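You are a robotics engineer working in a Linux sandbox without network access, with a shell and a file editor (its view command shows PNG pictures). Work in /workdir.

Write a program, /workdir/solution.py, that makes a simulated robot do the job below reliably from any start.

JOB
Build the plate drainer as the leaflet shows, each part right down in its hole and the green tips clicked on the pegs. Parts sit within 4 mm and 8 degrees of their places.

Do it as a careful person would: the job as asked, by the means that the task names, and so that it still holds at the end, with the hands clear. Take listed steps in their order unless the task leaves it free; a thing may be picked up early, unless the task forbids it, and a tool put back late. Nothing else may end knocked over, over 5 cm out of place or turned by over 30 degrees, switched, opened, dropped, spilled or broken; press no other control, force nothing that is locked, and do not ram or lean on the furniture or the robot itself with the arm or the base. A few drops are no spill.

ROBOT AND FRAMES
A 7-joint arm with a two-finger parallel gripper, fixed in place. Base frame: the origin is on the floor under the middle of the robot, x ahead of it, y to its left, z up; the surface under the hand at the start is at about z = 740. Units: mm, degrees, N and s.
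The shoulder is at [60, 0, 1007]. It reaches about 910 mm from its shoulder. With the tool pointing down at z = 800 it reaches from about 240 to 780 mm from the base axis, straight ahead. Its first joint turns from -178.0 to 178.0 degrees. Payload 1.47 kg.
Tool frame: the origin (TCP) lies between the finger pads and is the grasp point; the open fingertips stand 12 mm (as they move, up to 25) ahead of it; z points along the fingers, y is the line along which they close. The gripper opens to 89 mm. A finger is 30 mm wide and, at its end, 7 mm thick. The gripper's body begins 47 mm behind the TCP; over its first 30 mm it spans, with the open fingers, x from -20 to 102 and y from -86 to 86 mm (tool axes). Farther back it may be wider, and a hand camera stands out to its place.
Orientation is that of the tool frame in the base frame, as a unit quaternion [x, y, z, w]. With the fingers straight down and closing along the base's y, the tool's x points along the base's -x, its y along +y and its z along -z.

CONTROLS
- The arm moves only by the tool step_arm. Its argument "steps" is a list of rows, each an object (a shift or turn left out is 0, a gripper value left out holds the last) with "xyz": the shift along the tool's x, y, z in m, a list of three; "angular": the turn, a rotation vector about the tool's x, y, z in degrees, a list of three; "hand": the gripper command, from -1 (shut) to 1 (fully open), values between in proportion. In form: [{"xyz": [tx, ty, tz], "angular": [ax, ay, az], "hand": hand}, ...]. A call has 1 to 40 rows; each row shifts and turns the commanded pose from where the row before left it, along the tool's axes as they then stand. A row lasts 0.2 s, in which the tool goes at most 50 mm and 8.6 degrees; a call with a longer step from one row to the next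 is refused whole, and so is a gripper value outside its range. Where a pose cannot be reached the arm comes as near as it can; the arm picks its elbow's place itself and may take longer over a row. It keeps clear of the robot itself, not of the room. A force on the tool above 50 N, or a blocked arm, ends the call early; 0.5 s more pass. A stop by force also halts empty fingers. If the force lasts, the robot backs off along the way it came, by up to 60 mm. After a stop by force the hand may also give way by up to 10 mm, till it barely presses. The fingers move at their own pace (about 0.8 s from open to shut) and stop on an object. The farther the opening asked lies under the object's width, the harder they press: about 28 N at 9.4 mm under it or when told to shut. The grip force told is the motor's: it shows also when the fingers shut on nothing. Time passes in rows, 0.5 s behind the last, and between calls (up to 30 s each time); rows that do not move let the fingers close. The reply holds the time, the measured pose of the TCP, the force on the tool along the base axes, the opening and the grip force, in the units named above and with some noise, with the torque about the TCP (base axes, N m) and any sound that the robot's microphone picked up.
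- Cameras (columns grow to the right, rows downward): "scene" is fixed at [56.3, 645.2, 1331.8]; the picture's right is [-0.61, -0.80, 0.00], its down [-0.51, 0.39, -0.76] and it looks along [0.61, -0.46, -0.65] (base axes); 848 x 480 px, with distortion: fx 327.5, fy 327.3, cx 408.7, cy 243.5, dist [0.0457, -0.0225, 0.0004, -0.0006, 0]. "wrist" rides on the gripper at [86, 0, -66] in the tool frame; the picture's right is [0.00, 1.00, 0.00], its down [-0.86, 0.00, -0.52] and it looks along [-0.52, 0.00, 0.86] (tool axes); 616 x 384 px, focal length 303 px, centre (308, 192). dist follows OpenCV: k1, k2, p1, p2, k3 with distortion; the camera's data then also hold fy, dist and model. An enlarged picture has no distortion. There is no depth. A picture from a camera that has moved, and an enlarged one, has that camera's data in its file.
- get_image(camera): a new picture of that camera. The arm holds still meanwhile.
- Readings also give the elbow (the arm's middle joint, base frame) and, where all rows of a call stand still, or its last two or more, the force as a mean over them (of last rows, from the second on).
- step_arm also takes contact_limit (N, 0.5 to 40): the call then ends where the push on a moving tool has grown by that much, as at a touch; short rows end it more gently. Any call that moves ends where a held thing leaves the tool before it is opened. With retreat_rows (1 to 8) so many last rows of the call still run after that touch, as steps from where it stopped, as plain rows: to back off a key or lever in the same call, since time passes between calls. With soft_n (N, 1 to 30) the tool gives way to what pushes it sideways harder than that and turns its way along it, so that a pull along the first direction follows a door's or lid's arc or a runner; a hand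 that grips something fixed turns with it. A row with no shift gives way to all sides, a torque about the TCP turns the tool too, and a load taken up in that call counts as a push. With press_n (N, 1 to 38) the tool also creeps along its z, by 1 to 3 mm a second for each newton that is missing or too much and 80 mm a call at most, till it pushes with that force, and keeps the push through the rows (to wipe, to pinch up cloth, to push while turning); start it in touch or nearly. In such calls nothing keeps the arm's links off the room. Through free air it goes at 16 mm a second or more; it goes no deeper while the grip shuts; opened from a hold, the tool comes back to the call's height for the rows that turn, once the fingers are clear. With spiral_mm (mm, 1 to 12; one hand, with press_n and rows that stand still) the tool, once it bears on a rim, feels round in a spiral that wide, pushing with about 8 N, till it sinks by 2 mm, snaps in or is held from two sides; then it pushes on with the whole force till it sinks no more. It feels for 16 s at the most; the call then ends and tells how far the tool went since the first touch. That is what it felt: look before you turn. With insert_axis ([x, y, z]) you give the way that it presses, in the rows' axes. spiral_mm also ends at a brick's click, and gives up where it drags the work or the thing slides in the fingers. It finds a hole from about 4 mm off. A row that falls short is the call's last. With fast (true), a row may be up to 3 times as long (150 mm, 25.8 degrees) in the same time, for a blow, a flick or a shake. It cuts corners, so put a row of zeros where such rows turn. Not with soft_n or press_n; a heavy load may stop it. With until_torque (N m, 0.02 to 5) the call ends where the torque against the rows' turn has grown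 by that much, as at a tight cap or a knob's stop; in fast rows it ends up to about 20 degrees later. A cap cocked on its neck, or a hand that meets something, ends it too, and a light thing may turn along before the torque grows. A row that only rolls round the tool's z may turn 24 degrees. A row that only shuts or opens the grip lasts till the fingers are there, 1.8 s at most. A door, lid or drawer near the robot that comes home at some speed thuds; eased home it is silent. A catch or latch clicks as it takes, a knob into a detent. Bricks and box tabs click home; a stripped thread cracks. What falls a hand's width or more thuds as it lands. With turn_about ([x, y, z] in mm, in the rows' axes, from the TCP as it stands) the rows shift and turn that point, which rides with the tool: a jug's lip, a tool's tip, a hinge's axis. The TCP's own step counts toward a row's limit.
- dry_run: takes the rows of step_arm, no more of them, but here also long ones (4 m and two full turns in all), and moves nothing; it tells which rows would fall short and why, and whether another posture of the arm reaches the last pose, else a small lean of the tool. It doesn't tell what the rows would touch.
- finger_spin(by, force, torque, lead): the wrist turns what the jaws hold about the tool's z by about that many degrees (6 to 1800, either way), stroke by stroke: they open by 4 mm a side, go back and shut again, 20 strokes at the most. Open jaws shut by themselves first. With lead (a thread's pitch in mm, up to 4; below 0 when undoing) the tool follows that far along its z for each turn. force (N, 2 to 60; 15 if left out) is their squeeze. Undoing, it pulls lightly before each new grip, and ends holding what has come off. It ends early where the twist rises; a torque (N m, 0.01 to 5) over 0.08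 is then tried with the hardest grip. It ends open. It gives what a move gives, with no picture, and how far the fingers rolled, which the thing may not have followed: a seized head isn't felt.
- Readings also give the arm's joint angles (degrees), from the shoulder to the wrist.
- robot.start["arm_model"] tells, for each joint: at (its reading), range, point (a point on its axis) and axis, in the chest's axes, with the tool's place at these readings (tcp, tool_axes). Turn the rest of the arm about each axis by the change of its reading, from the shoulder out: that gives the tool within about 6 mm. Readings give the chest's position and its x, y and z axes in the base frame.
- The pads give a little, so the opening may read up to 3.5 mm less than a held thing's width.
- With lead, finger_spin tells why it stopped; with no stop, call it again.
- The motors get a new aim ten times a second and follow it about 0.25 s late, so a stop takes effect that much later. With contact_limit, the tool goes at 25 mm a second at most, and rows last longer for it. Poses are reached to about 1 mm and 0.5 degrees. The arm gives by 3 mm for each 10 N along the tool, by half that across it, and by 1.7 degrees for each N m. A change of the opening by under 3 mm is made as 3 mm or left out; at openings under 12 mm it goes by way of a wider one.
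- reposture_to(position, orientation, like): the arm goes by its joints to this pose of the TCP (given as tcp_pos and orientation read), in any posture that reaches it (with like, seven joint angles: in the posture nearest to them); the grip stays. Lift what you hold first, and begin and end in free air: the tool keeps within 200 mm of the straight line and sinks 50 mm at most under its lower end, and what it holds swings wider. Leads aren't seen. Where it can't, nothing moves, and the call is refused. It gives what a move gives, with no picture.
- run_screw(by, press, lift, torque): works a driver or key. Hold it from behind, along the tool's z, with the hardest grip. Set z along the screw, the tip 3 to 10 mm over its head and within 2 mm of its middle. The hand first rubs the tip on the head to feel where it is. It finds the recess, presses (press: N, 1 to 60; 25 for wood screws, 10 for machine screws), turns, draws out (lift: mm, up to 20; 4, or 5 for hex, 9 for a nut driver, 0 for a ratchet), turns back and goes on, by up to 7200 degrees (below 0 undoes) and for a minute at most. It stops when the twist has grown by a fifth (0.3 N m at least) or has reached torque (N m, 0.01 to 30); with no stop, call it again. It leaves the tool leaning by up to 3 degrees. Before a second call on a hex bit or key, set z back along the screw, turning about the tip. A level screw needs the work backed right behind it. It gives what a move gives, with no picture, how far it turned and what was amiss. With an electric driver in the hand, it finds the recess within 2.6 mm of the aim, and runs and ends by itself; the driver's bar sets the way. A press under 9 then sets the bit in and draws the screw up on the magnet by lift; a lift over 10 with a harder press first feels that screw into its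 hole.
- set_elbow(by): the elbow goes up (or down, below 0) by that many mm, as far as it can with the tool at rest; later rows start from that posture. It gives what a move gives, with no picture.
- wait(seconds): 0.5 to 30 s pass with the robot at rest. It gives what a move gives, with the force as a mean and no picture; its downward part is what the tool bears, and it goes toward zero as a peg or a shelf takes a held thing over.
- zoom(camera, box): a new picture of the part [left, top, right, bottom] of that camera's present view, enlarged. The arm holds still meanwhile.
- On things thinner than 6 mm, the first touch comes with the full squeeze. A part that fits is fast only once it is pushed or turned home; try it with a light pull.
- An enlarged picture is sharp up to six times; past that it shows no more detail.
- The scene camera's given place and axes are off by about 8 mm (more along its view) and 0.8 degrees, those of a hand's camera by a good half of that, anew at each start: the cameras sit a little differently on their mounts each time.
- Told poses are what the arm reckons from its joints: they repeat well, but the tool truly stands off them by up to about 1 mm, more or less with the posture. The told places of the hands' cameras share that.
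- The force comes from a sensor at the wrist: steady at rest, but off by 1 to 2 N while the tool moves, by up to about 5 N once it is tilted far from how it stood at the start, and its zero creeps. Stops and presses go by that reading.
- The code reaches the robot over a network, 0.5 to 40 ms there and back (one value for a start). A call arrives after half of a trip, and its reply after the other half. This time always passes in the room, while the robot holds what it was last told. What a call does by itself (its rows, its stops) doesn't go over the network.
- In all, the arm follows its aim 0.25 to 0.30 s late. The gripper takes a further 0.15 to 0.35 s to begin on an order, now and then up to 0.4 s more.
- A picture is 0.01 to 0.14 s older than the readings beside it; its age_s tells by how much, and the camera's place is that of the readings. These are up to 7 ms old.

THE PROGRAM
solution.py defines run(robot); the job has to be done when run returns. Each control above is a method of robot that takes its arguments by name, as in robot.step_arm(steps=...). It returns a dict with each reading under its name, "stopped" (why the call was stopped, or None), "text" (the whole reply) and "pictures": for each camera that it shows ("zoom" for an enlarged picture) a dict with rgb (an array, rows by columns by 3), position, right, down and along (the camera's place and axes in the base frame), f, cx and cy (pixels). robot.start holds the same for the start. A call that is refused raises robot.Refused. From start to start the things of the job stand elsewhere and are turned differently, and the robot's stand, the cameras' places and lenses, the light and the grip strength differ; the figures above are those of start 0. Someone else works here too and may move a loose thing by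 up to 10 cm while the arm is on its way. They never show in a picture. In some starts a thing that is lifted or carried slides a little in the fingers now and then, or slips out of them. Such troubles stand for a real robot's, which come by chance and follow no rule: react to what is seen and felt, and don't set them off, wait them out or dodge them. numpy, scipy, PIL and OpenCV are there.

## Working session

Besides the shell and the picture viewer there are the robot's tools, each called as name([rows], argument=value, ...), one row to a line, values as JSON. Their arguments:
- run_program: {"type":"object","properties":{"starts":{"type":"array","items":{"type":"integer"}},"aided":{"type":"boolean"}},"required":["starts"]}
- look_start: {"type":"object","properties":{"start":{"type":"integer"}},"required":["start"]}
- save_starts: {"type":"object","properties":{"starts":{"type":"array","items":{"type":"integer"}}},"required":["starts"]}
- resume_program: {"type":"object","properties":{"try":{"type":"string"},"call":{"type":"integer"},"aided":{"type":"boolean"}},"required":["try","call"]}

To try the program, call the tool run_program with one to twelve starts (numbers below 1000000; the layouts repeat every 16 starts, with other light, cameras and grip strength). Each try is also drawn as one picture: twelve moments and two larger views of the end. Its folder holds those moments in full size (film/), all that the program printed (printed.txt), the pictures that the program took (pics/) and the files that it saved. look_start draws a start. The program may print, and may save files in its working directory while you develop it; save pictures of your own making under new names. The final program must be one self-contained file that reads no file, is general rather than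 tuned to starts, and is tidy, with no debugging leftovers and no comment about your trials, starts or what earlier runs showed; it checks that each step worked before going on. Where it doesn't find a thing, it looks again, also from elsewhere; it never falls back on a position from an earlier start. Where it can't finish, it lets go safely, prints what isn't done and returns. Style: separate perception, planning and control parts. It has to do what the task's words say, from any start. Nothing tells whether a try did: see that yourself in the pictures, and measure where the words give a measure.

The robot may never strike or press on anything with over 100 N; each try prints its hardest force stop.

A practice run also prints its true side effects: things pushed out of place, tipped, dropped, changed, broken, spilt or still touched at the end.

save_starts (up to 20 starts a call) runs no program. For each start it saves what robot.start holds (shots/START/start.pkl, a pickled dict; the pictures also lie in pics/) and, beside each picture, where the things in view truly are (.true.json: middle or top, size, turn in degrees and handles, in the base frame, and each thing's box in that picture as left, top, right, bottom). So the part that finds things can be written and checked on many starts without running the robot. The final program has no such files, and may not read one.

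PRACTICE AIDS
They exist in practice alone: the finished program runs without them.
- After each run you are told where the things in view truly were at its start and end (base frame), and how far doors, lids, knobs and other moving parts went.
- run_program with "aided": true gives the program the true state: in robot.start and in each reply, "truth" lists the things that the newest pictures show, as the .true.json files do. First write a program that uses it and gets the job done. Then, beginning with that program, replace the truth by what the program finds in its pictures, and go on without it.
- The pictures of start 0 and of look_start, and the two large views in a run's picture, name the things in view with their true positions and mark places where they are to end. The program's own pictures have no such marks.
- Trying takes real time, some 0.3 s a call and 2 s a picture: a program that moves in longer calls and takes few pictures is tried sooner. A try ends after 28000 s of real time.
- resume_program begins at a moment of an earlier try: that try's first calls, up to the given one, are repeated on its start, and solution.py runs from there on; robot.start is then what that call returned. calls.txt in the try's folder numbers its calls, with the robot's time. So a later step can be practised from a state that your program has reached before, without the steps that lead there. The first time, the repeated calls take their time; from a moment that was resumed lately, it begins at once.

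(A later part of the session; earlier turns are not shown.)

```bash
cd /workdir && cat src/30_perception.py
```

```text
# =============================================================================
# Perception
# =============================================================================

POOR_FIT, FAIR_FIT, GOOD_FIT, CLEAR_FIT = 0.3, 0.45, 0.55, 0.7


class View:
    """A picture from the hand camera. The camera tells how it truly sits on its mount."""

    def __init__(self, picture, camera, opening):
        self.rgb = np.asarray(picture["rgb"], np.float32)
        self.told = pose_from([picture[k] for k in ("right", "down", "along")], picture["position"])
        self.focal = picture["f"]
        self.centre = np.array([picture["cx"], picture["cy"]]) - 0.5
        self.camera, self.opening = camera, opening
        self.kept = {}

    @property
    def pose(self):
        return self.told @ self.camera.error

    def keep(self, key, make):
        if key not in self.kept:
            self.kept[key] = make()

    def forget(self):
        self.kept = {}

    def pixels(self, local):
        return local[..., :2] / np.maximum(local[..., 2:], 1e-3) * self.focal + self.centre

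    def project(self, points):
        return self.pixels(place(inverse(self.pose), points))

    def rays(self, pixels):
        local = np.concatenate([(pixels - self.centre) / self.focal, np.ones(pixels.shape[:-1] + (1,))], -1)
        return local @ self.pose[:3, :3].T

    def on_level(self, pixels, level):
        rays, eye = self.rays(pixels), origin(self.pose)
        return eye + rays * ((level - eye[2]) / np.minimum(rays[..., 2:], -1e-3))

    def sample(self, image, pixels):
        """Nearest values of a picture-sized array."""
        columns = np.clip(pixels[..., 0] + 0.5, 0, image.shape[1] - 1).astype(int)
        rows = np.clip(pixels[..., 1] + 0.5, 0, image.shape[0] - 1).astype(int)
        return image[rows, columns]

    def clear(self):
        """Where the picture shows something other than the fingers."""
        def make():
            mask = np.zeros(self.rgb.shape[:2], np.uint8)
            mask[3:-3, 3:-3] = 1
            for low, high in finger_boxes(self.opening)[:8]:
                corners = lattice(*zip(low - 0.8, high + 0.8))
                pixels = self.pixels(place(inverse(CAMERA_IN_TOOL @ self.camera.error), corners))
                cv2.fillConvexPoly(mask, cv2.convexHull(np.clip(pixels, -9999, 9999).astype(np.int32)), 0)
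            return mask > 0
        return self.keep("clear", make)

    def shows(self, points):
        return self.sample(self.clear(), self.project(points))

    def colour(self, name):
        """How much each pixel is of that colour, from 0 to 1."""
        def make():
            return colour_share(cv2.GaussianBlur(self.rgb, (0, 0), 0.8) / self.camera.white, name)
        return self.keep(name, make)

    def slopes(self):
        return self.keep("slopes", lambda: slopes_of(cv2.GaussianBlur(self.rgb, (0, 0), 1.0)))

    def straight_edges(self):
        """The rays through the two ends of each straight edge."""
        def make():
            found = cv2.createLineSegmentDetector().detect(self.rgb.mean(-1).astype(np.uint8))[0]
            ends = np.zeros((0, 2, 2)) if found is None else found.reshape(-1, 2, 2)
            return self.rays(ends[(length(ends[:, 1] - ends[:, 0]) > 12) & self.sample(self.clear(), ends.mean(1))])
        return self.keep("straight", make)

    def faintest(self):
        """The least slope that stands out from the grain."""
        return self.keep("faintest", lambda: 0.5 + 2.0 * np.percentile(length(self.slopes()[0][::4, ::4]), 40))

    def evidence(self, colour, blur):
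        """Edge directions as complex numbers, spread over blur pixels.

        Those of a colour point out of it; else their angle is doubled and so has no sign.
        """
        blur = 2 ** (round(2 * np.log2(max(blur, 1.0))) / 2)

        def make():
            if colour:
                across, down = slopes_of(cv2.GaussianBlur(self.colour(colour), (0, 0), blur))
                field = -(across + 1j * down) * 2.8 * blur
            else:
                across, down = self.slopes()
                power = (across ** 2 + down ** 2).sum(-1) + (1.5 * self.faintest()) ** 2
                parts = [cv2.GaussianBlur(part.sum(-1) / power, (0, 0), blur)
                         for part in (across ** 2 - down ** 2, 2 * across * down)]
                field = (parts[0] + 1j * parts[1]) * max(1.0, blur / 2)
            return (field / np.maximum(1, abs(field))).astype(np.complex64)
        return self.keep((colour, blur), make)

    def expect(self, outline, poses, floor=None):
        """Where an outline shows: points in the camera's frame, pixels, normals and weights."""
        to_camera = inverse(self.pose) @ poses
        points, normals, weights = outline.seen_from(origin(inverse(to_camera)))
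        local = place(to_camera, points)
        pixels = self.pixels(local)
        normals = unit(normals @ np.swapaxes(to_camera[..., :2, :3], -1, -2))
        weights = weights * self.sample(self.clear(), pixels)
        if floor is not None:
            weights = weights * (local @ self.pose[2, :3] + self.pose[2, 3] > floor)
        return local, pixels, normals, weights


def slopes_of(image):
    return cv2.Sobel(image, cv2.CV_32F, 1, 0) / 8, cv2.Sobel(image, cv2.CV_32F, 0, 1) / 8


def colour_share(rgb, name):
    red, green, blue = np.moveaxis(rgb, -1, 0)
    if name == "green":
        share = ((green - np.maximum(red, blue)) / (green + 10) - 0.10) / 0.12
    elif name == "brown":
        share = np.minimum(((red - blue) / (red + 20) - 0.17) / 0.06,
                           ((red - green) / (abs(red - blue) + 3) - 0.45) / 0.08)
    else:
        share = np.minimum((red - blue) / (red + 20) - 0.25, (red - green) / (red + 20) - 0.03) / 0.06
    return np.clip(share, 0, 1).astype(np.float32)


def white_of(views):
    """The colour cast, from the greyish pixels."""
    rgb = np.vstack([view.rgb[::4, ::4].reshape(-1, 3) for view in views])
    grey = rgb[(rgb.min(1) > 50) & (rgb.max(1) < 245) & (rgb.min(1) > 0.75 * rgb.max(1))]
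    return np.median(grey / grey.mean(1, keepdims=True), axis=0) if len(grey) else np.ones(3, np.float32)


# ---- the board, and the camera's seat on its mount

def wood_centres(picture, level):
    """Where the patches of wood in any camera's picture lie at that level, the largest first."""
    wood = colour_share(np.asarray(picture["rgb"], np.float32), "wood") > 0.5
    _, _, stats, centres = cv2.connectedComponentsWithStats(
        cv2.morphologyEx(wood.astype(np.uint8), cv2.MORPH_OPEN, np.ones((5, 5))))
    found = []
    for index in 1 + np.argsort(-stats[1:, cv2.CC_STAT_AREA])[:3]:
        right, down = (centres[index] - (picture["cx"], picture["cy"])) / picture["f"]
        ray = np.array([right, down, 1.0]) @ np.array([picture[k] for k in ("right", "down", "along")])
        if ray[2] < -0.2 and stats[index, cv2.CC_STAT_AREA] > 400:
            found.append(picture["position"] + ray * (level - picture["position"][2]) / ray[2])
    return found


def hole_spots(view, level):
    """Middles of the small dark spots in wood, in pixels."""
    size = 2 * int(10 * view.focal / (origin(view.pose)[2] - level)) + 1
    red, wood = view.rgb[..., 0], view.colour("wood")
    around = cv2.morphologyEx(cv2.GaussianBlur(red, (0, 0), 1.0), cv2.MORPH_CLOSE, np.ones((size, size)))
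    dark = 1 - red / (around + 1)
    count, labels, stats, _ = cv2.connectedComponentsWithStats((dark > 0.35).astype(np.uint8))
    spots = []
    for index in range(1, count):
        left, top, width, height, area = stats[index]
        if (area < 8 or max(width, height) > min(size, 2.5 * min(width, height)) or min(left, top) < 6
                or left + width > red.shape[1] - 6 or top + height > red.shape[0] - 6):
            continue
        window = np.s_[top - 5:top + height + 5, left - 5:left + width + 5]
        spot = cv2.dilate((labels[window] == index).astype(np.uint8), np.ones((5, 5)))
        ring = cv2.dilate(spot, np.ones((5, 5))) > spot
        if wood[window][ring].mean() > 0.9 and dark[window][ring].max() < 0.25:
            moments = cv2.moments(np.clip((dark[window] - 0.1) / 0.4, 0, 1) * spot)
            spots.append((left - 5 + moments["m10"] / moments["m00"], top - 5 + moments["m01"] / moments["m00"]))
    return np.array(spots).reshape(-1, 2)


def recognise_board(view, level):
    """The board's rough pose from its pattern of holes, with the spots seen and the holes that
    they are; or None."""
    spots = hole_spots(view, level)
    if len(spots) < 12:
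        return None
    points = view.on_level(spots, level)
    steps = points[:, None] - points
    gaps = length(steps) + 1e6 * np.eye(len(points))
    pitch = np.median(gaps.min(1))
    if abs(pitch - 30) > 8:
        return None
    eye = origin(view.pose)
    points = eye + (points - eye) * 30 / pitch
    rows = np.degrees(np.angle(np.exp(2j * np.radians(heading(steps[abs(gaps - pitch) < 3]))).sum())) / 2
    poses = np.concatenate([shift((points[:, None] - place(facing, HOLES)).reshape(-1, 3)) @ facing
                            for facing in turn(Z, [rows - 90, rows + 90])])
    misses = length(place(poses, HOLES)[:, :, None] - points)
    best = np.minimum(misses.min(-1), 7).sum(1).argmin()
    found = misses[best].min(-1) < 7
    if found.sum() < 13 or found[-4:].sum() < 2:
        return None
    return poses[best], spots[misses[best].argmin(-1)[found]], HOLES[found]


def calibrate(sightings, board, camera):
    """Fits the camera's seat and the board's pose to the holes seen; returns the board's pose."""
    # The unknowns: the camera's error, the board's, and that of the arm's reckoning in each view.
    spreads = np.array([(5, 5, 8, 0.7, 0.7, 0.7), (50, 50, 50, 0.02, 0.02, 10)]
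                       + [(0.5, 0.5, 0.5, 0.08, 0.08, 0.08)] * len(sightings))

    def motions(values):
        values = values.reshape(-1, 6) * spreads
        return shift(values[:, :3]) @ turn(values[:, 3:])

    def misses(values):
        error, board_error, *view_errors = motions(values)
        found = [view.pixels(place(inverse(view.told @ error @ slack) @ board @ board_error, holes)) - spots
                 for (view, spots, holes), slack in zip(sightings, view_errors)]
        return np.r_[np.concatenate(found).ravel() / 0.2, values]

    solution = least_squares(misses, np.zeros(spreads.size), loss="soft_l1", f_scale=3.0)
    if np.median(abs(solution.fun)) > 3:
        raise Trouble("the pictures of the board do not agree")
    camera.error, board_error = motions(solution.x)[:2]
    return board @ board_error


# ---- fitting outlines to pictures

class Fit:
    """A fitted pose; quality is the share of the outline that lies on edges."""

    def __init__(self, kind, pose, quality, views):
        self.kind, self.pose, self.quality, self.views = kind, pose, quality, views


def agreement(kind, views, poses, blur, floor=None):
    """How well each of many poses fits the pictures, to within about blur mm."""
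    scores = []
    for some in np.array_split(poses, 1 + len(poses) // 2000):
        total, seen = 0.0, kind.rough.weight.sum() / 3
        for view in views:
            local, pixels, normals, weights = view.expect(kind.rough, some, floor)
            if weights.any():
                scale = view.focal / np.median(local[..., 2][weights > 0])
                facing = (normals[..., 0] - 1j * normals[..., 1]) ** (1 if kind.colour else 2)
                found = view.sample(view.evidence(kind.colour, blur * scale), pixels)
                total = total + (weights * (found * facing).real).sum(-1)
                seen = seen + weights.sum(-1)
        scores.append(np.broadcast_to(total / seen, len(some)))
    return np.concatenate(scores)


def match_edges(kind, view, pose, reach, floor):
    """Looks for an edge across each sample of the outline.

    Returns the samples, the normals of the planes of sight through the edges found (both in
    the base frame), the samples' weights, whether an edge was found, and mm to a pixel.
    """
    local, pixels, normals, weights = view.expect(kind.outline, pose, floor)
    local, pixels, normals, weights = (values[weights > 0] for values in (local, pixels, normals, weights))
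    if len(local) < 8:
        return None
    scale = np.median(local[:, 2]) / view.focal
    width = max(reach / scale, 1.5)
    count = int(2 * width + 5 * kind.wire / scale) + 6
    offsets = np.arange(-count, count + 1) / 2
    grid = (pixels[:, None] + offsets[:, None] * normals[:, None]).astype(np.float32)

    def profile(image):
        return cv2.remap(image, grid, None, cv2.INTER_LINEAR, borderMode=cv2.BORDER_REPLICATE)

    across, down = map(profile, view.slopes())
    a, b = normals[:, 0, None, None], normals[:, 1, None, None]
    slope, aslant = across * a + down * b, length(down * a - across * b)
    strength = length(slope)
    if kind.wire:
        # Across a wire the brightness both rises and falls.
        rises, falls, aslant = (gaussian_filter1d(values, 1.6 * kind.wire / scale) for values in
                                (length(np.maximum(slope, 0)), length(np.minimum(slope, 0)), aslant))
        strength = 2 * np.sqrt(rises * falls) * (np.minimum(rises, falls) > 0.2 * np.maximum(rises, falls))
    merit = np.sqrt(strength) * (strength > np.maximum(view.faintest(), 1.5 * aslant))
    if kind.colour == "green":
        share = profile(view.colour("green"))
        change = np.roll(share, 5, 1) - np.roll(share, -5, 1)
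        merit = merit * change * (change > 0.25)
    peak = (strength >= np.roll(strength, 1, 1)) & (strength > np.roll(strength, -1, 1))
    merit = merit * peak * (abs(offsets) <= width) * np.exp(-(offsets / width) ** 2)
    rows, best = np.arange(len(local)), np.clip(merit.argmax(1), 1, len(offsets) - 2)
    before, at, after = (strength[rows, best + i] for i in (-1, 0, 1))
    offset = offsets[best] + 0.25 * (after - before) / np.maximum(2 * at - before - after, 1e-6)
    found = merit.max(1) > 0
    edges = (pixels + (offset * found)[:, None] * normals - view.centre) / view.focal
    planes = unit(np.column_stack([normals, -(normals * edges).sum(1)]))
    return place(view.pose, local), planes @ view.pose[:3, :3].T, weights, found, scale


def colour_support(kind, views, pose, floor):
    """Up to 1 as the pictures show the kind's colour along the part's axis."""
    if not kind.colour:
        return 1.0
    points = place(pose, along(kind.marks, 4.0)[0])
    points = points[points[:, 2] > (floor or 0)]
    shares = np.concatenate([view.sample(view.colour(kind.colour), view.project(points))[view.shows(points)]
                             for view in views])
    return min(1.0, (shares.sum() + 0.5) / (0.5 * len(shares) + 0.5))


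def refine(kind, views, pose, spread, frame=None, prior=None, floor=None, reaches=(3.0, 2.0, 1.2, 0.8)):
    """Draws a pose onto the edges. It may leave the prior by about spread: three shifts and
    three turns in the given frame (if none, level axes through the part's middle)."""
    prior = pose if prior is None else prior
    frame = shift(place(prior, kind.middle)) if frame is None else frame
    stiffness = 1 / np.array(spread, float) ** 2
    for reach in reaches:
        matches = [(view, match_edges(kind, view, pose, reach, floor)) for view in views]
        matches = [(origin(view.pose), *match) for view, match in matches if match]
        if not matches:
            return Fit(kind, pose, 0.0, 0)
        start = inverse(pose)
        for _ in range(3):
            away = inverse(frame) @ pose @ inverse(prior) @ frame
            matrix, pull = np.diag(stiffness), -stiffness * np.r_[origin(away), turn_of(away)]
            shares = []
            for eye, points, planes, weights, found, scale in matches:
                points = place(pose @ start, points)
                gaps = ((points - eye) * planes).sum(1)
                levers = np.radians(np.cross(points - origin(frame), planes))
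                rows = np.hstack([planes @ frame[:3, :3], levers @ frame[:3, :3]])
                noise = 0.12 + 0.4 * scale + 0.12 * kind.wire
                trust = found * weights * 60 / kind.outline.weight.sum() / noise ** 2
                trust = trust / (1 + (gaps / max(noise, reach / 3)) ** 2)
                matrix += rows.T @ (rows * trust[:, None])
                pull -= rows.T @ (gaps * trust)
                shares.append(((found * weights * np.exp(-(gaps / noise / 2.5) ** 2)).sum(), weights.sum()))
            step = np.linalg.solve(matrix, pull)
            pose = frame @ shift(step[:3]) @ turn(step[3:]) @ inverse(frame) @ pose
    met, seen = np.array(shares).T
    quality = met.sum() / seen.sum() * colour_support(kind, views, pose, floor)
    return Fit(kind, pose, quality, int((met > 0.1 * kind.outline.weight.sum()).sum()))


def home_in(kind, views, pose, blur, freedom, frame=None, floor=None):
    """Random search round a rough pose, ever finer; freedom weighs the three shifts and turns."""
    random = np.random.default_rng(0)
    scales = np.array(freedom, float) * np.repeat([0.8, np.degrees(0.8 / kind.size)], 3)
    while blur > 0.9:
        centre = shift(place(pose, kind.middle)) if frame is None else frame
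        steps = random.normal(size=(160, 6)) * scales * blur
        steps[0] = 0
        trials = centre @ shift(steps[:, :3]) @ turn(steps[:, 3:]) @ inverse(centre) @ pose
        pose = trials[agreement(kind, views, trials, blur, floor).argmax()]
        blur *= 0.75
    return pose


def best_fit(kind, views, guesses, blur, spread, floor=None, frame=None, prior=None, reaches=(2.0, 1.2, 0.8)):
    """The fit from the most promising of many guesses."""
    guess = guesses[agreement(kind, views, guesses, blur, floor).argmax()]
    pose = home_in(kind, views, guess, blur, np.minimum(1, np.array(spread) / (6, 6, 6, 8, 8, 8)), frame, floor)
    return refine(kind, views, pose, spread, frame, guess if prior is None else prior, floor, reaches)


def in_colour(kind, views, points, slack):
    """Which points lie in the kind's colour, give or take slack mm, in most views that show them."""
    hits, seen = np.zeros(points.shape[:-1]), np.zeros(points.shape[:-1])
    for view in views:
        size = 2 * int(slack * view.focal / np.median(length(points - origin(view.pose))) + 0.5) + 1
        pixels = view.project(points)
        shown = view.sample(view.clear(), pixels)
        hits += shown * (view.sample(cv2.dilate(view.colour(kind.colour), np.ones((size, size))), pixels) > 0.5)
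        seen += shown
    return (hits >= min(2, len(views))) & (hits > 0.6 * seen)


def resting_poses(kind, views, spots, stance, yaws):
    """The ways the part may rest at the spots, as far as its colour allows."""
    if kind.colour and len(spots):
        spots = spots[in_colour(kind, views, spots + place(stance, kind.middle), 4.0)]
    poses = (shift(spots)[:, None] @ turn(Z, yaws) @ stance).reshape(-1, 4, 4)
    if kind.colour and len(poses):
        poses = poses[in_colour(kind, views, place(poses, kind.marks), 4.0).all(1)]
    return poses


def shanks_between(first, second):
    """Frames on the short straight lines that the edges in two pictures could be; z runs along them."""
    eyes, rays = [origin(view.pose) for view in (first, second)], [first.straight_edges(), second.straight_edges()]
    planes = [unit(np.cross(ends[:, 0], ends[:, 1])) for ends in rays]
    pairs = np.nonzero(abs(planes[0] @ planes[1].T) < 0.99)
    rays, planes = ([values[index] for values, index in zip(both, pairs)] for both in (rays, planes))
    direction = unit(np.cross(*planes))
    ends = [eye + ray * ((plane @ (other - eye))[:, None] / (1e-9 + (ray * plane[:, None]).sum(-1)))[..., None]
            for eye, other, ray, plane in zip(eyes, eyes[::-1], rays, planes[::-1])]
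    marks = np.sort((np.array(ends) * direction[:, None]).sum(-1))
    low, high = marks[..., 0].max(0), marks[..., 1].min(0)
    middles = ends[0][:, 0] + direction * ((low + high) / 2 - (ends[0][:, 0] * direction).sum(-1))[:, None]
    sound = (high - low > 12) & (np.ptp(marks, axis=(0, 2)) < 130)
    return shift(middles[sound]) @ turn(swing(Z, direction[sound]))


def askew_poses(kind, views, shanks):
    """The ways in which the part could have its shank on the likeliest of these lines."""
    scores, chosen = agreement(SHANK, views, shanks, 2.0), []
    while len(chosen) < 40 and scores.max() > 0.25:
        chosen.append(shanks[scores.argmax()])
        local = place(inverse(chosen[-1]), origin(shanks))
        scores = scores * ((length(local[:, :2]) > 5) | (abs(local[:, 2]) > 40))
    rolls = turn(Z, [0] if kind.round else np.arange(0, 360, 8))
    ways = np.concatenate([rolls, rolls @ DOWN])[:, None] @ shift(-kind.shank)
    return (np.reshape(chosen, (-1, 1, 1, 4, 4)) @ ways).reshape(-1, 4, 4)


def discover(kind, views, guesses, blur, count, floor=None, askew=False):
    """Fits at the most promising places among many guesses, the best first. At each place, the
    different ways to lie or stand compete."""
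    if not len(guesses):
        return []
    scores, middles, axes = agreement(kind, views, guesses, blur, floor), place(guesses, kind.middle), axis_z(guesses)
    spread = (8, 8, 8, 10, 10, 10) if askew else (8, 8, 1.0, 2, 2, 15) if kind.round else (8, 8, 1.0, 4, 4, 8)
    fits = []
    while len(fits) < count and scores.max() > 0.1:
        near = length(middles - middles[scores.argmax()]) < max(14.0, 3 * blur)
        enough, rivals = 0.6 * scores.max(), []
        open_ = near.copy()
        while len(rivals) < 4 and (open_ & (scores > enough)).any():
            best = np.where(open_, scores, -1).argmax()
            rivals.append(best_fit(kind, views, guesses[best][None], blur, spread, floor))
            open_ &= angle_between(axes, axes[best]) > 50
        fits.append(max(rivals, key=lambda fit: fit.quality))
        scores[near] = 0
    return sorted(fits, key=lambda fit: -fit.quality)


def is_reversed(kind, views, pose):
    """Whether the pictures show a part's bore at the other end than this pose has it; the outline hardly tells."""
    bore, vote = kind.bore, 0.0
    for height, way in ((0.0, -1), (kind.height, 1)) if bore else ():
        for view in views:
            facing = way * unit(origin(view.pose) - place(pose, height * Z)) @ axis_z(pose)
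            inner, outer = (view.sample(view.rgb, view.project(place(pose, circle(radius, height, 24)))).sum(-1)
                            for radius in (bore.inner, bore.outer))
            hollow = np.clip((1 - np.median(inner / (outer + 3)) - bore.gloom) / 0.15, -1, 1)
            vote += max(0.0, facing - 0.15) * hollow * (1 if height == bore.end else -1)
    return vote < 0


def fit_at_rest(kind, views, pose):
    """Fits a part that stands or lies at about that pose."""
    frame, near = shift(place(pose, kind.middle)), span(-6, 6, 2)
    spread = (4, 4, 0.4, 0.7, 0.7, 0.01 if abs(axis_z(pose)[2]) > 0.9 and kind.round else 5)
    return best_fit(kind, views, variants(pose, frame, near, near), 1.5, spread)


def fit_in_holder(kind, views, pose):
    """Fits a part that stands in a holder at about that pose; a hoop has room to lean there."""
    frame, near = pose @ shift(HOLDER_HEIGHT / 2 * Z), span(-4, 4, 2)
    leans, spread = ([0], (4, 4, 0.4, 0.7, 0.7, 0.01)) if kind.round else (span(-12, 12, 1.5), (2, 2, 0.5, 4, 0.7, 1))
    return best_fit(kind, views, variants(pose, frame, near, near, about_x=leans), 1.5, spread,
                    origin(pose)[2] + HOLDER_HEIGHT, frame)


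def fit_in_seat(kind, views, home, pivot, floor, rise):
    """Fits a part that may lean about the pivot, and stand proud of its home pose by up to rise."""
    leans = span(-4, 4, 2)
    guesses = variants(home, pivot, z=span(0, rise, 2), about_x=leans, about_y=leans if kind.round else [0])
    spread = (0.7, 0.7, 0.2 + rise / 3, *((1.5, 1.5, 0.01) if kind.round else (3, 1, 0.2)))
    searched = best_fit(kind, views, guesses, 1.5, spread, floor, pivot, home)
    direct = refine(kind, views, home, spread, pivot, floor=floor, reaches=(4.0, 3.0, 2.0, 1.2, 0.8))
    return searched if searched.quality > direct.quality + 0.02 else direct


def fit_in_hand(kind, views, expected, pads, doubt, squeeze):
    """Fits a held part: where it is expected, its height doubted by so many mm, or else wherever it may have
    slid. The pads' frame has x along the rod held and y across the pads, which leave it no play about z.
    They narrow the part by a share of its width, the squeeze."""
    squashed = inverse(expected) @ pads @ np.diag([1, 1 - squeeze, 1 + squeeze / 4, 1]) @ inverse(pads) @ expected
    expected = expected @ squashed
    shifts = np.where(abs(pads[2, :3]) > 0.7, doubt, (2.0, 0.8, 2.0))
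    turns = np.array([0.01 if kind.round else 4, 3, 0.4 if kind in HELD_UPRIGHT else 1.5])
    rough = home_in(kind, views, expected, 2.5, np.minimum(1, np.r_[shifts / 2, turns / 3]), pads)
    fit = max((refine(kind, views, pose, np.r_[shifts, turns], pads, expected) for pose in (expected, rough)),
              key=lambda fit: fit.quality)
    for doubtful, way, swung, blur in ((0.8, 3, 21, 2.5), (0.6, 4, 60, 4.0)):
        if fit.quality < doubtful:
            slides, swings = np.arange(-4, 5) * way, np.linspace(-swung, swung, 15 if swung < 30 else 21)
            guesses = variants(expected, pads, slides, [0], slides, [0] if kind.round else swings, swings)
            slid = best_fit(kind, views, guesses, blur, (4, 0.8, 4, *(turns * (1, 2, 1))), frame=pads)
            fit = slid if slid.quality > fit.quality + 0.1 else fit
    fit.pose = fit.pose @ inverse(squashed)
    return fit


def find_racked_hoops(views, guesses, floor):
    """Fits of the hoops in their rack. A clear one shows where the row runs; of the row's slots,
    those that look most like tall hoops hold these."""
    kinds, near = (TALL_HOOP, LOW_HOOP), (-3, 0, 3)
    count, rows = KIT[TALL_HOOP] + KIT[LOW_HOOP], []

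    def run_totals(scores):
        return np.convolve(np.max(scores, 1), np.ones(count), "valid")

    def promise(slots):
        return run_totals([[agreement(kind, views, variants(slot, slot, near, near, about_x=span(-9, 9, 3)), 2.0,
                                      floor).max() for kind in kinds] for slot in slots]).max()

    for anchor in discover(LOW_HOOP, views, guesses, 3.0, 3, floor):
        row = shift(origin(anchor.pose)) @ turn(Z, heading(anchor.pose[:3, 0]))
        rows.append(row @ shift(np.outer(np.arange(1 - count, count) * RACK_PITCH, Y)))
    if not rows:
        return []
    fits = [[fit_in_holder(kind, views, slot) for kind in kinds] for slot in max(rows, key=promise)]
    scores = np.array([[fit.quality * (fit.views >= 2) for fit in pair] for pair in fits])
    filled = run_totals(scores).argmax() + np.arange(count)
    tall_first = filled[np.argsort(scores[filled] @ (-1, 1))]
    if scores[filled].max(1).mean() < GOOD_FIT:
        return []
    return [fits[slot][rank >= KIT[TALL_HOOP]] for rank, slot in enumerate(tall_first)]


def find_board_again(views, board):
    """Fits the board, which may have been pushed a little or else a long way."""
    fits = []
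    for way, angle, blur in ((12, 4, 2.0), (105, 16, 5.0)):
        moves = lattice(span(-way, way, blur), span(-way, way, blur), [0], span(-angle, angle, blur / 2))
        guesses = board @ shift(moves[:, :3]) @ turn(Z, moves[:, 3])
        fits.append(best_fit(BOARD, views, guesses, blur, (6, 6, 0.1, 0.01, 0.01, 3)))
    return fits[1] if fits[1].quality > fits[0].quality + 0.1 else fits[0]


def find_mat(views, board):
    guesses = board @ shift(lattice(span(-64, 64, 8), span(-80, 80, 8), [-BOARD_THICKNESS]))
    return best_fit(MAT, views, guesses, 6.0, (10, 10, 0.1, 0.01, 0.01, 1), reaches=(8, 5, 3, 2))


def find_leaflet(views, board):
    places = lattice(span(130, 270, 14), span(-160, 160, 16), [-BOARD_THICKNESS - 5], span(-110, -70, 5))
    guesses = board @ shift(places[:, :3]) @ turn(Z, places[:, 3]) @ turn(X, LEAFLET_SLOPE)
    return best_fit(LEAFLET, views, guesses, 8.0, (12, 12, 1, 1, 1, 5), reaches=(8, 5, 3, 2))
```

```bash
cd /workdir && cat src/40_planning.py src/50_control.py
```

```text
# =============================================================================
# Planning
# =============================================================================

STAND_OFF = 70.0
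LOOK_GAP = 24.0
EASY, AWKWARD, LAST_RESORT = 3.0, 7.0, 35.0


class Kinematics:
    """The arm's joints, to tell beforehand which poses it reaches at ease."""

    def __init__(self, start):
        model, chest = start["arm_model"], pose_from(start["chest axes"], start["chest position"])
        self.zero, self.limits = np.array(model["at"]), np.array(model["range"])
        self.points = place(chest, model["point"])
        self.axes = unit(np.array(model["axis"]) @ chest[:3, :3].T)
        self.home = chest @ pose_from(model["tool_axes"], model["tcp"])
        self.shoulder = self.points[0]

    def forward(self, joints):
        """The tool's poses, and the joints' axes and points."""
        moved, axes, points = np.tile(np.eye(4), (len(joints), 1, 1)), [], []
        for axis, point, angles in zip(self.axes, self.points, (joints - self.zero).T):
            axes.append(moved[:, :3, :3] @ axis)
            points.append(place(moved, point))
            moved = moved @ shift(point) @ turn(axis, angles) @ shift(-point)
        return moved @ self.home, np.stack(axes, 1), np.stack(points, 1)

    def bearing(self, tools):
        return heading(origin(tools) - self.shoulder)

    def twist(self, tools):
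        """How far the hand is turned from having its camera outward."""
        return wrap(yaw_and_lean(tools)[0] - self.bearing(tools))

    def solve(self, tools):
        """Joint angles with the elbow up, the strain of each posture (inf: out of reach), and
        balls round the forearm."""
        joints = np.tile([0.0, 10, 0, 100, 0, 80, 0], (len(tools), 1))
        joints[:, 0], joints[:, 6] = self.bearing(tools), -self.twist(tools)
        for step in range(30):
            poses, axes, points = self.forward(joints)
            miss = np.hstack([(origin(tools) - origin(poses)) / 5, turn_of(tools @ inverse(poses))])
            slopes = np.concatenate([np.radians(np.cross(axes, origin(poses)[:, None] - points)) / 5, axes], 2)
            elbow_up = np.eye(7)[2] * (0.01 if step < 20 else 0.0)
            matrix = slopes @ np.swapaxes(slopes, 1, 2) + np.diag(elbow_up + (0.02 if step < 8 else 0.002))
            change = np.linalg.solve(matrix, slopes @ miss[..., None] - (elbow_up * joints)[..., None])[..., 0]
            joints += change / np.maximum(1, abs(change).max(1, keepdims=True) / 25)
            joints = np.clip(joints, self.limits[:, 0] + 4, self.limits[:, 1] - 4)
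            joints[:, 3] = np.clip(joints[:, 3], 34, 168)
        strain = (np.maximum(0, 55 - joints[:, 3]) / 10 + np.maximum(0, joints[:, 3] - 150) / 10
                  + np.maximum(0, abs(joints[:, 6]) - 110) / 25 + np.maximum(0, abs(joints[:, 4]) - 60) / 40
                  + np.maximum(0, 25 - joints[:, 5]) / 25 + abs(joints[:, 2]) / 40)
        strain[length(miss) > 0.3] = np.inf
        forearm = np.stack([points[:, 4] + (points[:, 3] - points[:, 4]) * share for share in (0, 0.2, 0.4)], 1)
        return joints, strain, forearm


def yaw_and_lean(tools):
    """A tool's orientation as a heading with the fingers down, then a lean (a rotation vector)."""
    lean = swing(-Z, axis_z(tools))
    return heading((turn(-lean) @ tools)[..., :3, 0]), lean


def tool_poses(positions, yaws, leans):
    return shift(positions) @ turn(leans) @ turn(Z, yaws) @ DOWN


def straight(start, goal, step=45.0, spin=None):
    """Poses along a straight way, without the first. The hand turns by spin, else the short way."""
    (yaw, lean), (last_yaw, last_lean) = yaw_and_lean(start), yaw_and_lean(goal)
    spin = wrap(last_yaw - yaw) if spin is None else spin
    way = origin(goal) - origin(start)
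    count = int(max(length(way) / step, (abs(spin) + length(last_lean - lean)) / 8.0)) + 1
    shares = np.arange(1, count + 1)[:, None] / count
    return tool_poses(origin(start) + shares * way, yaw + shares[:, 0] * spin, lean + shares * (last_lean - lean))


def looking_at(target, distances, yaws, tilts):
    """Tool poses that have the target in the middle of what the camera sees beyond the fingers."""
    tools = turn(Z, yaws) @ DOWN @ turn(Y, tilts)
    spots = np.asarray(distances, float)[..., None] * unit(np.array([0, -0.16, 1.0]))
    return shift(target - origin(tools @ CAMERA_IN_TOOL @ shift(spots))) @ tools


def box_edges(boxes, step):
    points = []
    for low, high in boxes:
        grid = lattice(*[span(a, b, step) for a, b in zip(low, high)])
        points.append(grid[(np.isclose(grid, low) | np.isclose(grid, high)).sum(1) >= 2])
    return np.vstack(points)


class Slab:
    """A box-shaped obstacle."""

    def __init__(self, pose, low, high):
        self.pose, self.low, self.high = pose, np.array(low, float), np.array(high, float)

    def distance(self, points):
        return box_distance(place(inverse(self.pose), points), self.low, self.high)


class Part:
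    """One part: where it is, and the seat it has been put in. A stray has fallen or been moved."""

    def __init__(self, kind, pose, stray=False):
        self.kind, self.pose, self.seat = kind, pose, None
        self.stray, self.seen_closely = stray, False

    @property
    def upright(self):
        return axis_z(self.pose)[2] > 0.9

    @property
    def in_holder(self):
        return self.kind in HELD_UPRIGHT and self.upright

    @property
    def middle(self):
        return place(self.pose, self.kind.middle)

    def balls(self):
        return np.column_stack([place(self.pose, self.kind.balls[:, :3]), self.kind.balls[:, 3]])


def balls_of(parts):
    return np.vstack([np.zeros((0, 4))] + [part.balls() for part in parts])


class Room:
    """What is known of the table and the things on it."""

    def __init__(self, kinematics, level):
        self.kinematics = kinematics
        self.board = None
        self.table_level = level
        self.supports, self.fixtures, self.parts = [], [], []
        self.column = Slab(shift(kinematics.shoulder), (-85, -85, -400), (85, 85, 90))

    def slabs(self):
        table = Slab(np.eye(4), (-3000, -3000, 0), (3000, 3000, self.table_level))
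        return [table, self.column] + self.supports + self.fixtures

    def level_at(self, points):
        """The height of what a thing at these places would rest on."""
        levels = np.full(points.shape[:-1], self.table_level)
        for slab in self.supports:
            local = place(inverse(slab.pose), points)[..., :2]
            inside = ((local > slab.low[:2]) & (local < slab.high[:2])).all(-1)
            levels = np.where(inside, np.maximum(levels, slab.pose[2, 3] + slab.high[2]), levels)
        return levels

    def settled(self, kind, pose):
        """The pose raised out of its support, into which a fit may reach a little."""
        balls = Part(kind, pose).balls()
        depths = self.level_at(balls[:, :3]) - balls[:, 2] + balls[:, 3]
        return shift(depths[depths < 4].max(initial=0) * Z) @ pose

    def spots(self, centre, radius, step):
        """Places round the centre at which a thing may rest; near a step, on both levels."""
        offsets = lattice(span(-radius, radius, step), span(-radius, radius, step), [0])
        spots = centre + offsets[length(offsets) <= radius]
        levels = self.level_at(spots + circle(step + 4, 0, 6)[:, None])
        low, high = (np.column_stack([spots[:, :2], level]) for level in (levels.min(0), levels.max(0)))
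        return np.vstack([low, high[high[:, 2] > low[:, 2]]])

    def move_board(self, pose):
        """The board has been pushed, and with it all that is seated."""
        for part in self.parts:
            if part.seat:
                part.pose = pose @ inverse(self.board) @ part.pose
        self.board = self.supports[1].pose = pose

    def is_taken(self, kind, pose):
        """Whether a part at this pose would lie in a known one that it could be mistaken for."""
        balls = Part(kind, pose).balls()
        others = balls_of(part for part in self.parts if kind.colour in (None, part.kind.colour))
        gaps = length(balls[:, None, :3] - others[:, :3]) - balls[:, 3:] - others[:, 3]
        return (gaps < -4).any() or (gaps < 3).any(1).mean() > 0.5

    def is_open(self, points):
        """Which points lie clear of all that is known, and no higher over it than a part can reach."""
        heights = points[..., 2] - self.level_at(points)
        open_ = (heights > -3) & (heights < 130)
        balls = self.balls()
        open_[open_] = (length(points[open_][:, None] - balls[:, :3]) > balls[:, 3] + 3).all(1)
        return open_

    def balls(self, but=None):
        return balls_of(part for part in self.parts if part is not but)

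    def hand_clearance(self, tools, opening, but=None):
        """The least gap between the hand and everything else. All but the pads count 3 mm larger."""
        boxes = np.concatenate([finger_boxes(opening), BODY_BOXES])
        boxes[2:] += np.array([[-3.0], [3.0]])
        points = place(tools, np.vstack([box_edges(boxes[:2], 8.0), box_edges(boxes[2:], 40.0)]))
        gaps = np.min([slab.distance(points).min(-1) for slab in self.slabs()], axis=0)
        balls = self.balls(but)
        balls = balls[length(balls[:, None, :3] - origin(tools)).min(1) < 220]
        if len(balls):
            local = place(inverse(tools), balls[:, :3])
            for low, high in boxes:
                gaps = np.minimum(gaps, (box_distance(local, low, high) - balls[:, 3]).min(-1))
        return gaps

    def ball_clearance(self, centres, radii, but=None):
        """The least gap between each set of balls and everything else."""
        gaps = np.min([(slab.distance(centres) - radii).min(-1) for slab in self.slabs()], axis=0)
        balls = self.balls(but)
        for index, some in enumerate(centres):
            near = balls[length(balls[:, :3] - some.mean(0)) < 150]
            if len(near):
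                gaps[index] = min(gaps[index], ((length(near[:, None, :3] - some) - radii).T - near[:, 3]).min())
        return gaps

    def clearance(self, tools, opening, held, in_tool):
        """The least gap between the hand, with the part that it may hold, and everything else."""
        gaps = self.hand_clearance(tools, opening, held)
        if held:
            centres = place(tools @ in_tool, held.kind.balls[:, :3])
            gaps = np.minimum(gaps, self.ball_clearance(centres, held.kind.balls[:, 3], held))
        return gaps

    def arm_strain(self, tools, but=None):
        """The cost of holding the tool there: inf if it is out of reach or the forearm hits something."""
        _, strain, forearm = self.kinematics.solve(tools)
        strain[self.ball_clearance(forearm, 55.0, but) < 5] = np.inf
        return strain

    def costs(self, ways, opening, but=None, least=0.8):
        """The cost of each way, given as a few tool poses that must all be free and in reach."""
        costs = np.where((axis_z(ways[:, 0])[:, 2] < 0.1) & (abs(self.kinematics.twist(ways[:, 0])) < 165),
                         0.0, np.inf)
        for stage in range(ways.shape[1]):
            open_ = np.isfinite(costs)
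            if open_.any():
                gaps = self.hand_clearance(shift(1.5 * Z) @ ways[open_, stage], opening, but)
                costs[open_] += np.where(gaps < least, np.inf, np.maximum(0, 8 - gaps) / 8)
        open_ = np.isfinite(costs)
        if open_.any():
            strain = self.arm_strain(ways[open_].reshape(-1, 4, 4), but)
            costs[open_] += strain.reshape(-1, ways.shape[1]).max(1)
        return costs

    def way_out(self, tool, opening, held, in_tool):
        """The shift that draws a part out of its holder, or from among what it lies in, so that it can be lifted."""
        if held.in_holder:
            return 30 * axis_z(held.pose)

        def freedom(way):
            path = np.vstack([span(0.1, 1, 0.07)[:, None] * way, way + np.outer(span(6, 90, 6), Z)])
            return min(0.5, self.clearance(shift(path) @ tool, opening, held, in_tool).min()) - length(way[:2]) / 100

        if freedom(30 * Z) > 0:
            return 30 * Z
        directions = np.vstack([circle(1, 1.5, 8), circle(1, 0.4, 12), np.outer((1, -1), axis_z(held.pose))])
        return max([30 * Z] + [reach * way for way in unit(directions) for reach in (25, 50, 90) if way[2] > -0.1],
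                   key=freedom)

    def route(self, start, twist, goal, opening, held=None, in_tool=None):
        """The lowest free way from start to goal, as legs of tool poses; or None."""
        kinematics = self.kinematics
        spin = kinematics.twist(goal) - twist + wrap(kinematics.bearing(goal) - kinematics.bearing(start))

        def raised(pose, level, inward):
            toward = (kinematics.shoulder - origin(pose)) * (1, 1, 0)
            return shift(Z * max(0, level - pose[2, 3]) + unit(toward) * inward * (length(toward) > 550)) @ pose

        at_ends = self.clearance(np.stack([start, goal]), opening, held, in_tool)
        levels = min(start[2, 3], goal[2, 3]) + np.arange(0, 330, 30)
        # Away from the two ends the gap has to widen: briskly, if there is such a way.
        for widening, level, inward in lattice((0.2, 0.02), levels, (0, 90)):
            first, last = raised(start, level, inward), raised(goal, level, inward)
            poses = np.concatenate([straight(start, first, 12.0), straight(first, last, 20.0, spin),
                                    straight(last, goal, 12.0)])
            ways = length(origin(poses) - origin(np.stack([start, goal]))[:, None])
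            slack = 0.5 if widening > 0.1 else np.maximum(0.5, at_ends - 2)
            needed = np.minimum(12, ((at_ends - slack)[:, None] + widening * ways).min(0))
            ahead = (ways[0] > 70) & (abs(kinematics.twist(poses)) < 165)
            if ((self.clearance(poses, opening, held, in_tool) >= needed).all()
                    and np.isfinite(self.arm_strain(np.r_[poses[ahead][::2], [goal]], held)).all()):
                legs = [straight(start, first), straight(first, last, spin=spin), straight(last, goal)]
                return [leg for leg, (a, b) in zip(legs, ((start, first), (first, last), (last, goal)))
                        if not np.allclose(a, b)]
        return None

    def viewpoint(self, tool, target, distance, opening, earlier=(), axis=None):
        """A tool pose from which the camera sees the target: near the present one, but from
        another direction than the earlier ones, and along the axis if there is one."""
        yaws, tilts, ranges = lattice(np.arange(0, 360, 20), (-30, -15, 0, 15, 30), (distance, distance + 70)).T
        tools = looking_at(target, ranges, yaws, tilts)
        sights = target - origin(tools @ CAMERA_IN_TOOL)
        costs = (self.costs(tools[:, None], opening, least=25.0) + (ranges - distance) / 70
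                 + abs(self.kinematics.twist(tools) - self.kinematics.twist(tool)) / 120 + abs(tilts - 5) / 60)
        for eye in earlier:
            costs += np.maximum(0, 35 - angle_between(sights, target - eye)) / 6
        if axis is not None:
            costs += 15 * np.maximum(0, 0.7 - abs(unit(sights) @ axis))
        return tools[costs.argmin()] if np.isfinite(costs.min()) else None


class Plan:
    """How a part is picked up; with a stopover, it is put down there to be taken anew."""

    def __init__(self, cost=np.inf, grasp=None, tool=None):
        self.cost, self.grasp, self.tool, self.stopover = cost, grasp, tool, None


class Planner:
    """Chooses how to hold one part; it shuns the tool poses at which picking up has failed."""

    def __init__(self, room, part, failed=()):
        self.room, self.part, self.failed, self.known = room, part, failed, {}

    def hold(self, pose, grasp, lift=40.0, least=0.8):
        """The cheapest way to have the part at that pose in this grasp, lift included."""
        key = (pose.tobytes(), grasp)
            room, kind = self.room, self.part.kind
            tools = pose @ kind.spins @ grasp.pose
            ways = np.stack([tools, tools @ shift(-35 * Z), tools @ shift(-STAND_OFF * Z), shift(lift * Z) @ tools], 1)
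            costs = room.costs(ways, grasp.opening, self.part, least)
            for tool in self.failed:
                miss = inverse(tool) @ tools
                costs += 3.0 * ((length(origin(miss)) < 12) & (length(turn_of(miss)) < 25))
            eyes = origin(ways[:, -1] @ CAMERA_IN_TOOL)
            for foot in place(pose, kind.feet) + (lift - LOOK_GAP) * Z:
                sights = foot + span(0.1, 0.9, 0.05)[:, None] * (eyes - foot)[:, None]
                costs += 1.0 * (room.ball_clearance(sights, 5.0, self.part) < 0)
            self.known[key] = Plan(costs.min(), grasp, tools[costs.argmin()])

    def carry(self, start, goal, lift=40.0):
        """The cheapest grasp that suits both poses."""
        best = Plan()
        for grasp in self.part.kind.grasps:
            if grasp.cost >= best.cost:
                break
            pick = self.hold(start, grasp)
            if grasp.cost + pick.cost < best.cost:
                cost = grasp.cost + pick.cost + self.hold(goal, grasp, lift).cost
                best = Plan(cost, grasp, pick.tool) if cost < best.cost else best
        return best

    def free_spot(self):
        """A roomy place on the mat, in easy reach."""
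        room, mat = self.room, self.room.supports[0]
        spots = place(mat.pose, lattice(*(span(-half + 90, half - 90, 25) for half in MAT_HALF), [0]))
        gaps = room.ball_clearance((spots + 15 * Z)[:, None] + circle(70, 0, 16), 0.0, self.part)
        gaps = np.minimum(gaps, room.ball_clearance((spots + 15 * Z)[:, None], 0.0, self.part))
        reach = length((spots - room.kinematics.shoulder)[:, :2])
        return spots[(abs(reach - 520) / 100 + length(spots - self.part.middle) / 400 - np.minimum(gaps, 14)).argmin()]

    def over_free_spot(self, pose):
        """The pose shifted to rest with its lowest point on a free spot."""
        kind = self.part.kind
        lowest = (place(pose, kind.balls[:, :3])[:, 2] - kind.balls[:, 3]).min()
        return shift(self.free_spot() - (*place(pose, kind.middle)[:2], lowest)) @ pose

    def plan(self, home, lift):
        part, kind = self.part, self.part.kind
        if kind is PEG and not part.upright:
            ends = part.pose, part.pose @ kind.inverted
            part.pose = min(ends, key=lambda pose: self.carry(pose, home, lift).cost)
        best = self.carry(part.pose, home, lift)
        if best.cost > AWKWARD:
            spot = shift(self.free_spot())
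            # Fingers that reach under a thin part have to let go of it a little above the mat.
            flat = shift((0, 0, 0 if kind.round else 9)) @ spot @ turn(Z, np.arange(0, 360, 45)) @ kind.lying
            for stopover in [spot @ kind.standing] * (kind.round and kind is not PEG) + list(flat):
                cost = self.carry(self.over_free_spot(stopover), home, lift).cost
                if cost < best.cost - AWKWARD / 2:
                    first = self.carry(part.pose, stopover)
                    if cost + first.cost < best.cost:
                        best, first.stopover = first, stopover
                        best.cost += cost
        if best.grasp is None:
            # Wherever it topples from a free spot, it will be easier to take than here.
            stopover = self.over_free_spot(part.pose)
            best = self.carry(part.pose, stopover)
            best.stopover, best.cost = stopover, best.cost + LAST_RESORT
        return best


# =============================================================================
# Control
# =============================================================================

GIVE = 0.7  # mm that the arm yields to each newton, pressing down


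class Arm:
    """Moves the tool and the fingers, and keeps track of the commanded pose."""

    def __init__(self, robot):
        self.robot, self.reply = robot, robot.start
        self.aim, self.snaps, self.unloaded = self.pose, 0, 0.0

    @property
    def pose(self):
        pose = shift(self.reply["tcp_pos"])
        pose[:3, :3] = Rotation.from_quat(self.reply["orientation"]).as_matrix()
        return pose

    @property
    def opening(self):
        return self.reply["width"]

    def step(self, rows, **options):
        self.reply = self.robot.step_arm(steps=rows, **options)
        self.snaps += "snap" in (self.reply.get("heard") or "")
        return not self.reply["stopped"]

    def is_at(self, goal):
        miss = inverse(goal) @ self.pose
        return length(origin(miss)) < 4 and length(turn_of(miss)) < 2

    def follow(self, poses, **options):
        """Goes through the poses; False if something stopped the arm."""
        moves = inverse(np.concatenate([self.aim[None], poses[:-1]])) @ poses
        rows = [{"xyz": (origin(move) / 1000).tolist(), "angular": turn_of(move).tolist()} for move in moves]
        for first in range(0, len(rows), 40):
            if not self.step(rows[first:first + 40], **options):
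                self.aim = self.pose
                return False
        # The commanded pose isn't told; lean the reckoning of it toward the readings.
        miss = inverse(poses[-1]) @ self.pose
        share = 0.3 if length(origin(miss)) < 1.5 else 1.0
        self.aim = poses[-1] @ shift(share * origin(miss)) @ turn(share * turn_of(miss))
        return True

    def move(self, goal, step=45.0, **options):
        return self.follow(straight(self.aim, goal, step), **options)

    def reposture(self, goal, joints):
        """Takes the posture nearest to these joint angles, if the arm can."""
        try:
            self.reply = self.robot.reposture_to(position=origin(goal).tolist(), like=joints.tolist(),
                                                 orientation=Rotation.from_matrix(goal[:3, :3]).as_quat().tolist())
        except self.robot.Refused:
            self.reply = self.robot.set_elbow(by=200)
        self.aim = self.pose

    def tare(self):
        self.unloaded = self.reply["wrist_force"][2]

    def press(self, force, way):
        """Creeps down till the tool pushes with the force or has gone at least that way."""
        level, axis = self.pose[2, 3], self.aim[:3, :3].T @ -Z
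        for _ in range(4):
            free = self.step([{}] * int(np.clip(5 + way / 2.5, 6, 40)), insert_axis=axis.tolist(),
                             press_n=float(np.clip(force + self.unloaded, 1, 38)))
            push = self.reply["wrist_force"][2] - self.unloaded
            if not free or push > 0.75 * force or level - self.pose[2, 3] > way:
                break
        self.aim = shift((self.pose[2, 3] - GIVE * max(0.0, push) - self.aim[2, 3]) * Z) @ self.aim

    def ease(self):
        """Takes the push off, and with it the bend that it has put into the arm."""
        self.press(1.5, 5.0)

    def grip(self, opening):
        self.step([{"hand": float(np.clip(2 * opening / WIDEST - 1, -1, 1))}])
        return self.opening


class Lost(Trouble):
    """A part isn't where it was thought to be."""

    def __init__(self, part):
        super().__init__(f"the {part.kind.name} was lost")
        self.part = part


class Mover:
    """Moves the hand through the room, with or without a part in it."""

    def __init__(self, robot):
        self.arm = Arm(robot)
        self.kinematics = Kinematics(robot.start)
        self.room = Room(self.kinematics, TABLE_GUESS)
        self.held = self.grasp = self.in_tool = None

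    @property
    def held_pose(self):
        return self.arm.pose @ self.in_tool

    def check_hold(self):
        if self.held and self.arm.reply["stopped"]:
            self.arm.grip(0.0)
        if self.held and self.arm.opening < 0.7 * self.grasp.width:
            part, self.held = self.held, None
            part.pose = self.held_pose
            raise Lost(part)

    def carry(self, goal, step=45.0, **options):
        """A short straight move with a part in the fingers."""
        self.arm.move(goal, step, **options)
        self.check_hold()

    def follow_route(self, goal):
        arm = self.arm
        twist, wrist = self.kinematics.twist(arm.aim), -arm.reply["joint angles"][6]
        legs = self.room.route(arm.aim, wrist + wrap(twist - wrist), goal, arm.opening, self.held, self.in_tool)
        for leg in legs or ():
            arm.follow(leg)
            self.check_hold()
            if not arm.is_at(leg[-1]):
                return False
        return legs is not None

    def straighten(self, allowed):
        """The upper arm winds round as the arm works. Past the allowed angle it is unwound, high over the table."""
        kinematics = self.kinematics
        if abs(self.arm.reply["joint angles"][2]) > allowed:
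            above = shift(kinematics.shoulder) @ turn(Z, kinematics.bearing(self.arm.aim)) @ shift((430, 0, 80)) @ DOWN
            if not self.follow_route(above):
                self.arm.move(shift((above[2, 3] - self.arm.aim[2, 3]) * Z) @ self.arm.aim)
            self.arm.reposture(above, kinematics.solve(above[None])[0][0])
            self.check_hold()

    def try_travel(self, goal):
        """Goes to the goal round all that is in the way; False if the arm finds no way."""
        if self.held is None:
            self.straighten(75)
        if self.follow_route(goal):
            return True
        self.straighten(0)
        return self.follow_route(goal)

    def travel(self, goal):
        if not self.try_travel(goal):
            raise Trouble("the hand finds no way to its goal")


class Camera:
    """The camera on the hand."""

    def __init__(self, robot, arm):
        self.robot, self.arm = robot, arm
        self.error, self.white = np.eye(4), np.ones(3, np.float32)
        self.whole = View(robot.start["pictures"]["wrist"], self, arm.opening)

    def look(self):
        return View(self.robot.get_image(camera="wrist")["pictures"]["wrist"], self, self.arm.opening)

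    def look_at(self, points, margin):
        """An enlarged picture that holds the points and margin mm round them."""
        local = place(inverse(self.arm.pose @ CAMERA_IN_TOOL @ self.error), points)
        pixels, rim = self.whole.pixels(local), margin * self.whole.focal / np.maximum(local[:, 2:], 30)
        size = np.array(self.whole.rgb.shape[1::-1], float)
        low, high = np.clip((pixels - rim).min(0), 0, size), np.clip((pixels + rim).max(0), 0, size)
        share = max(((high - low) / size).max(), 1 / 6)
        if share > 0.9:
            return self.look()
        corner = np.clip((low + high - size * share) / 2, 0, size * (1 - share))
        reply = self.robot.zoom(camera="wrist", box=[round(v) for v in (*corner, *(corner + size * share))])
        return View(reply["pictures"]["zoom"], self, self.arm.opening)
```

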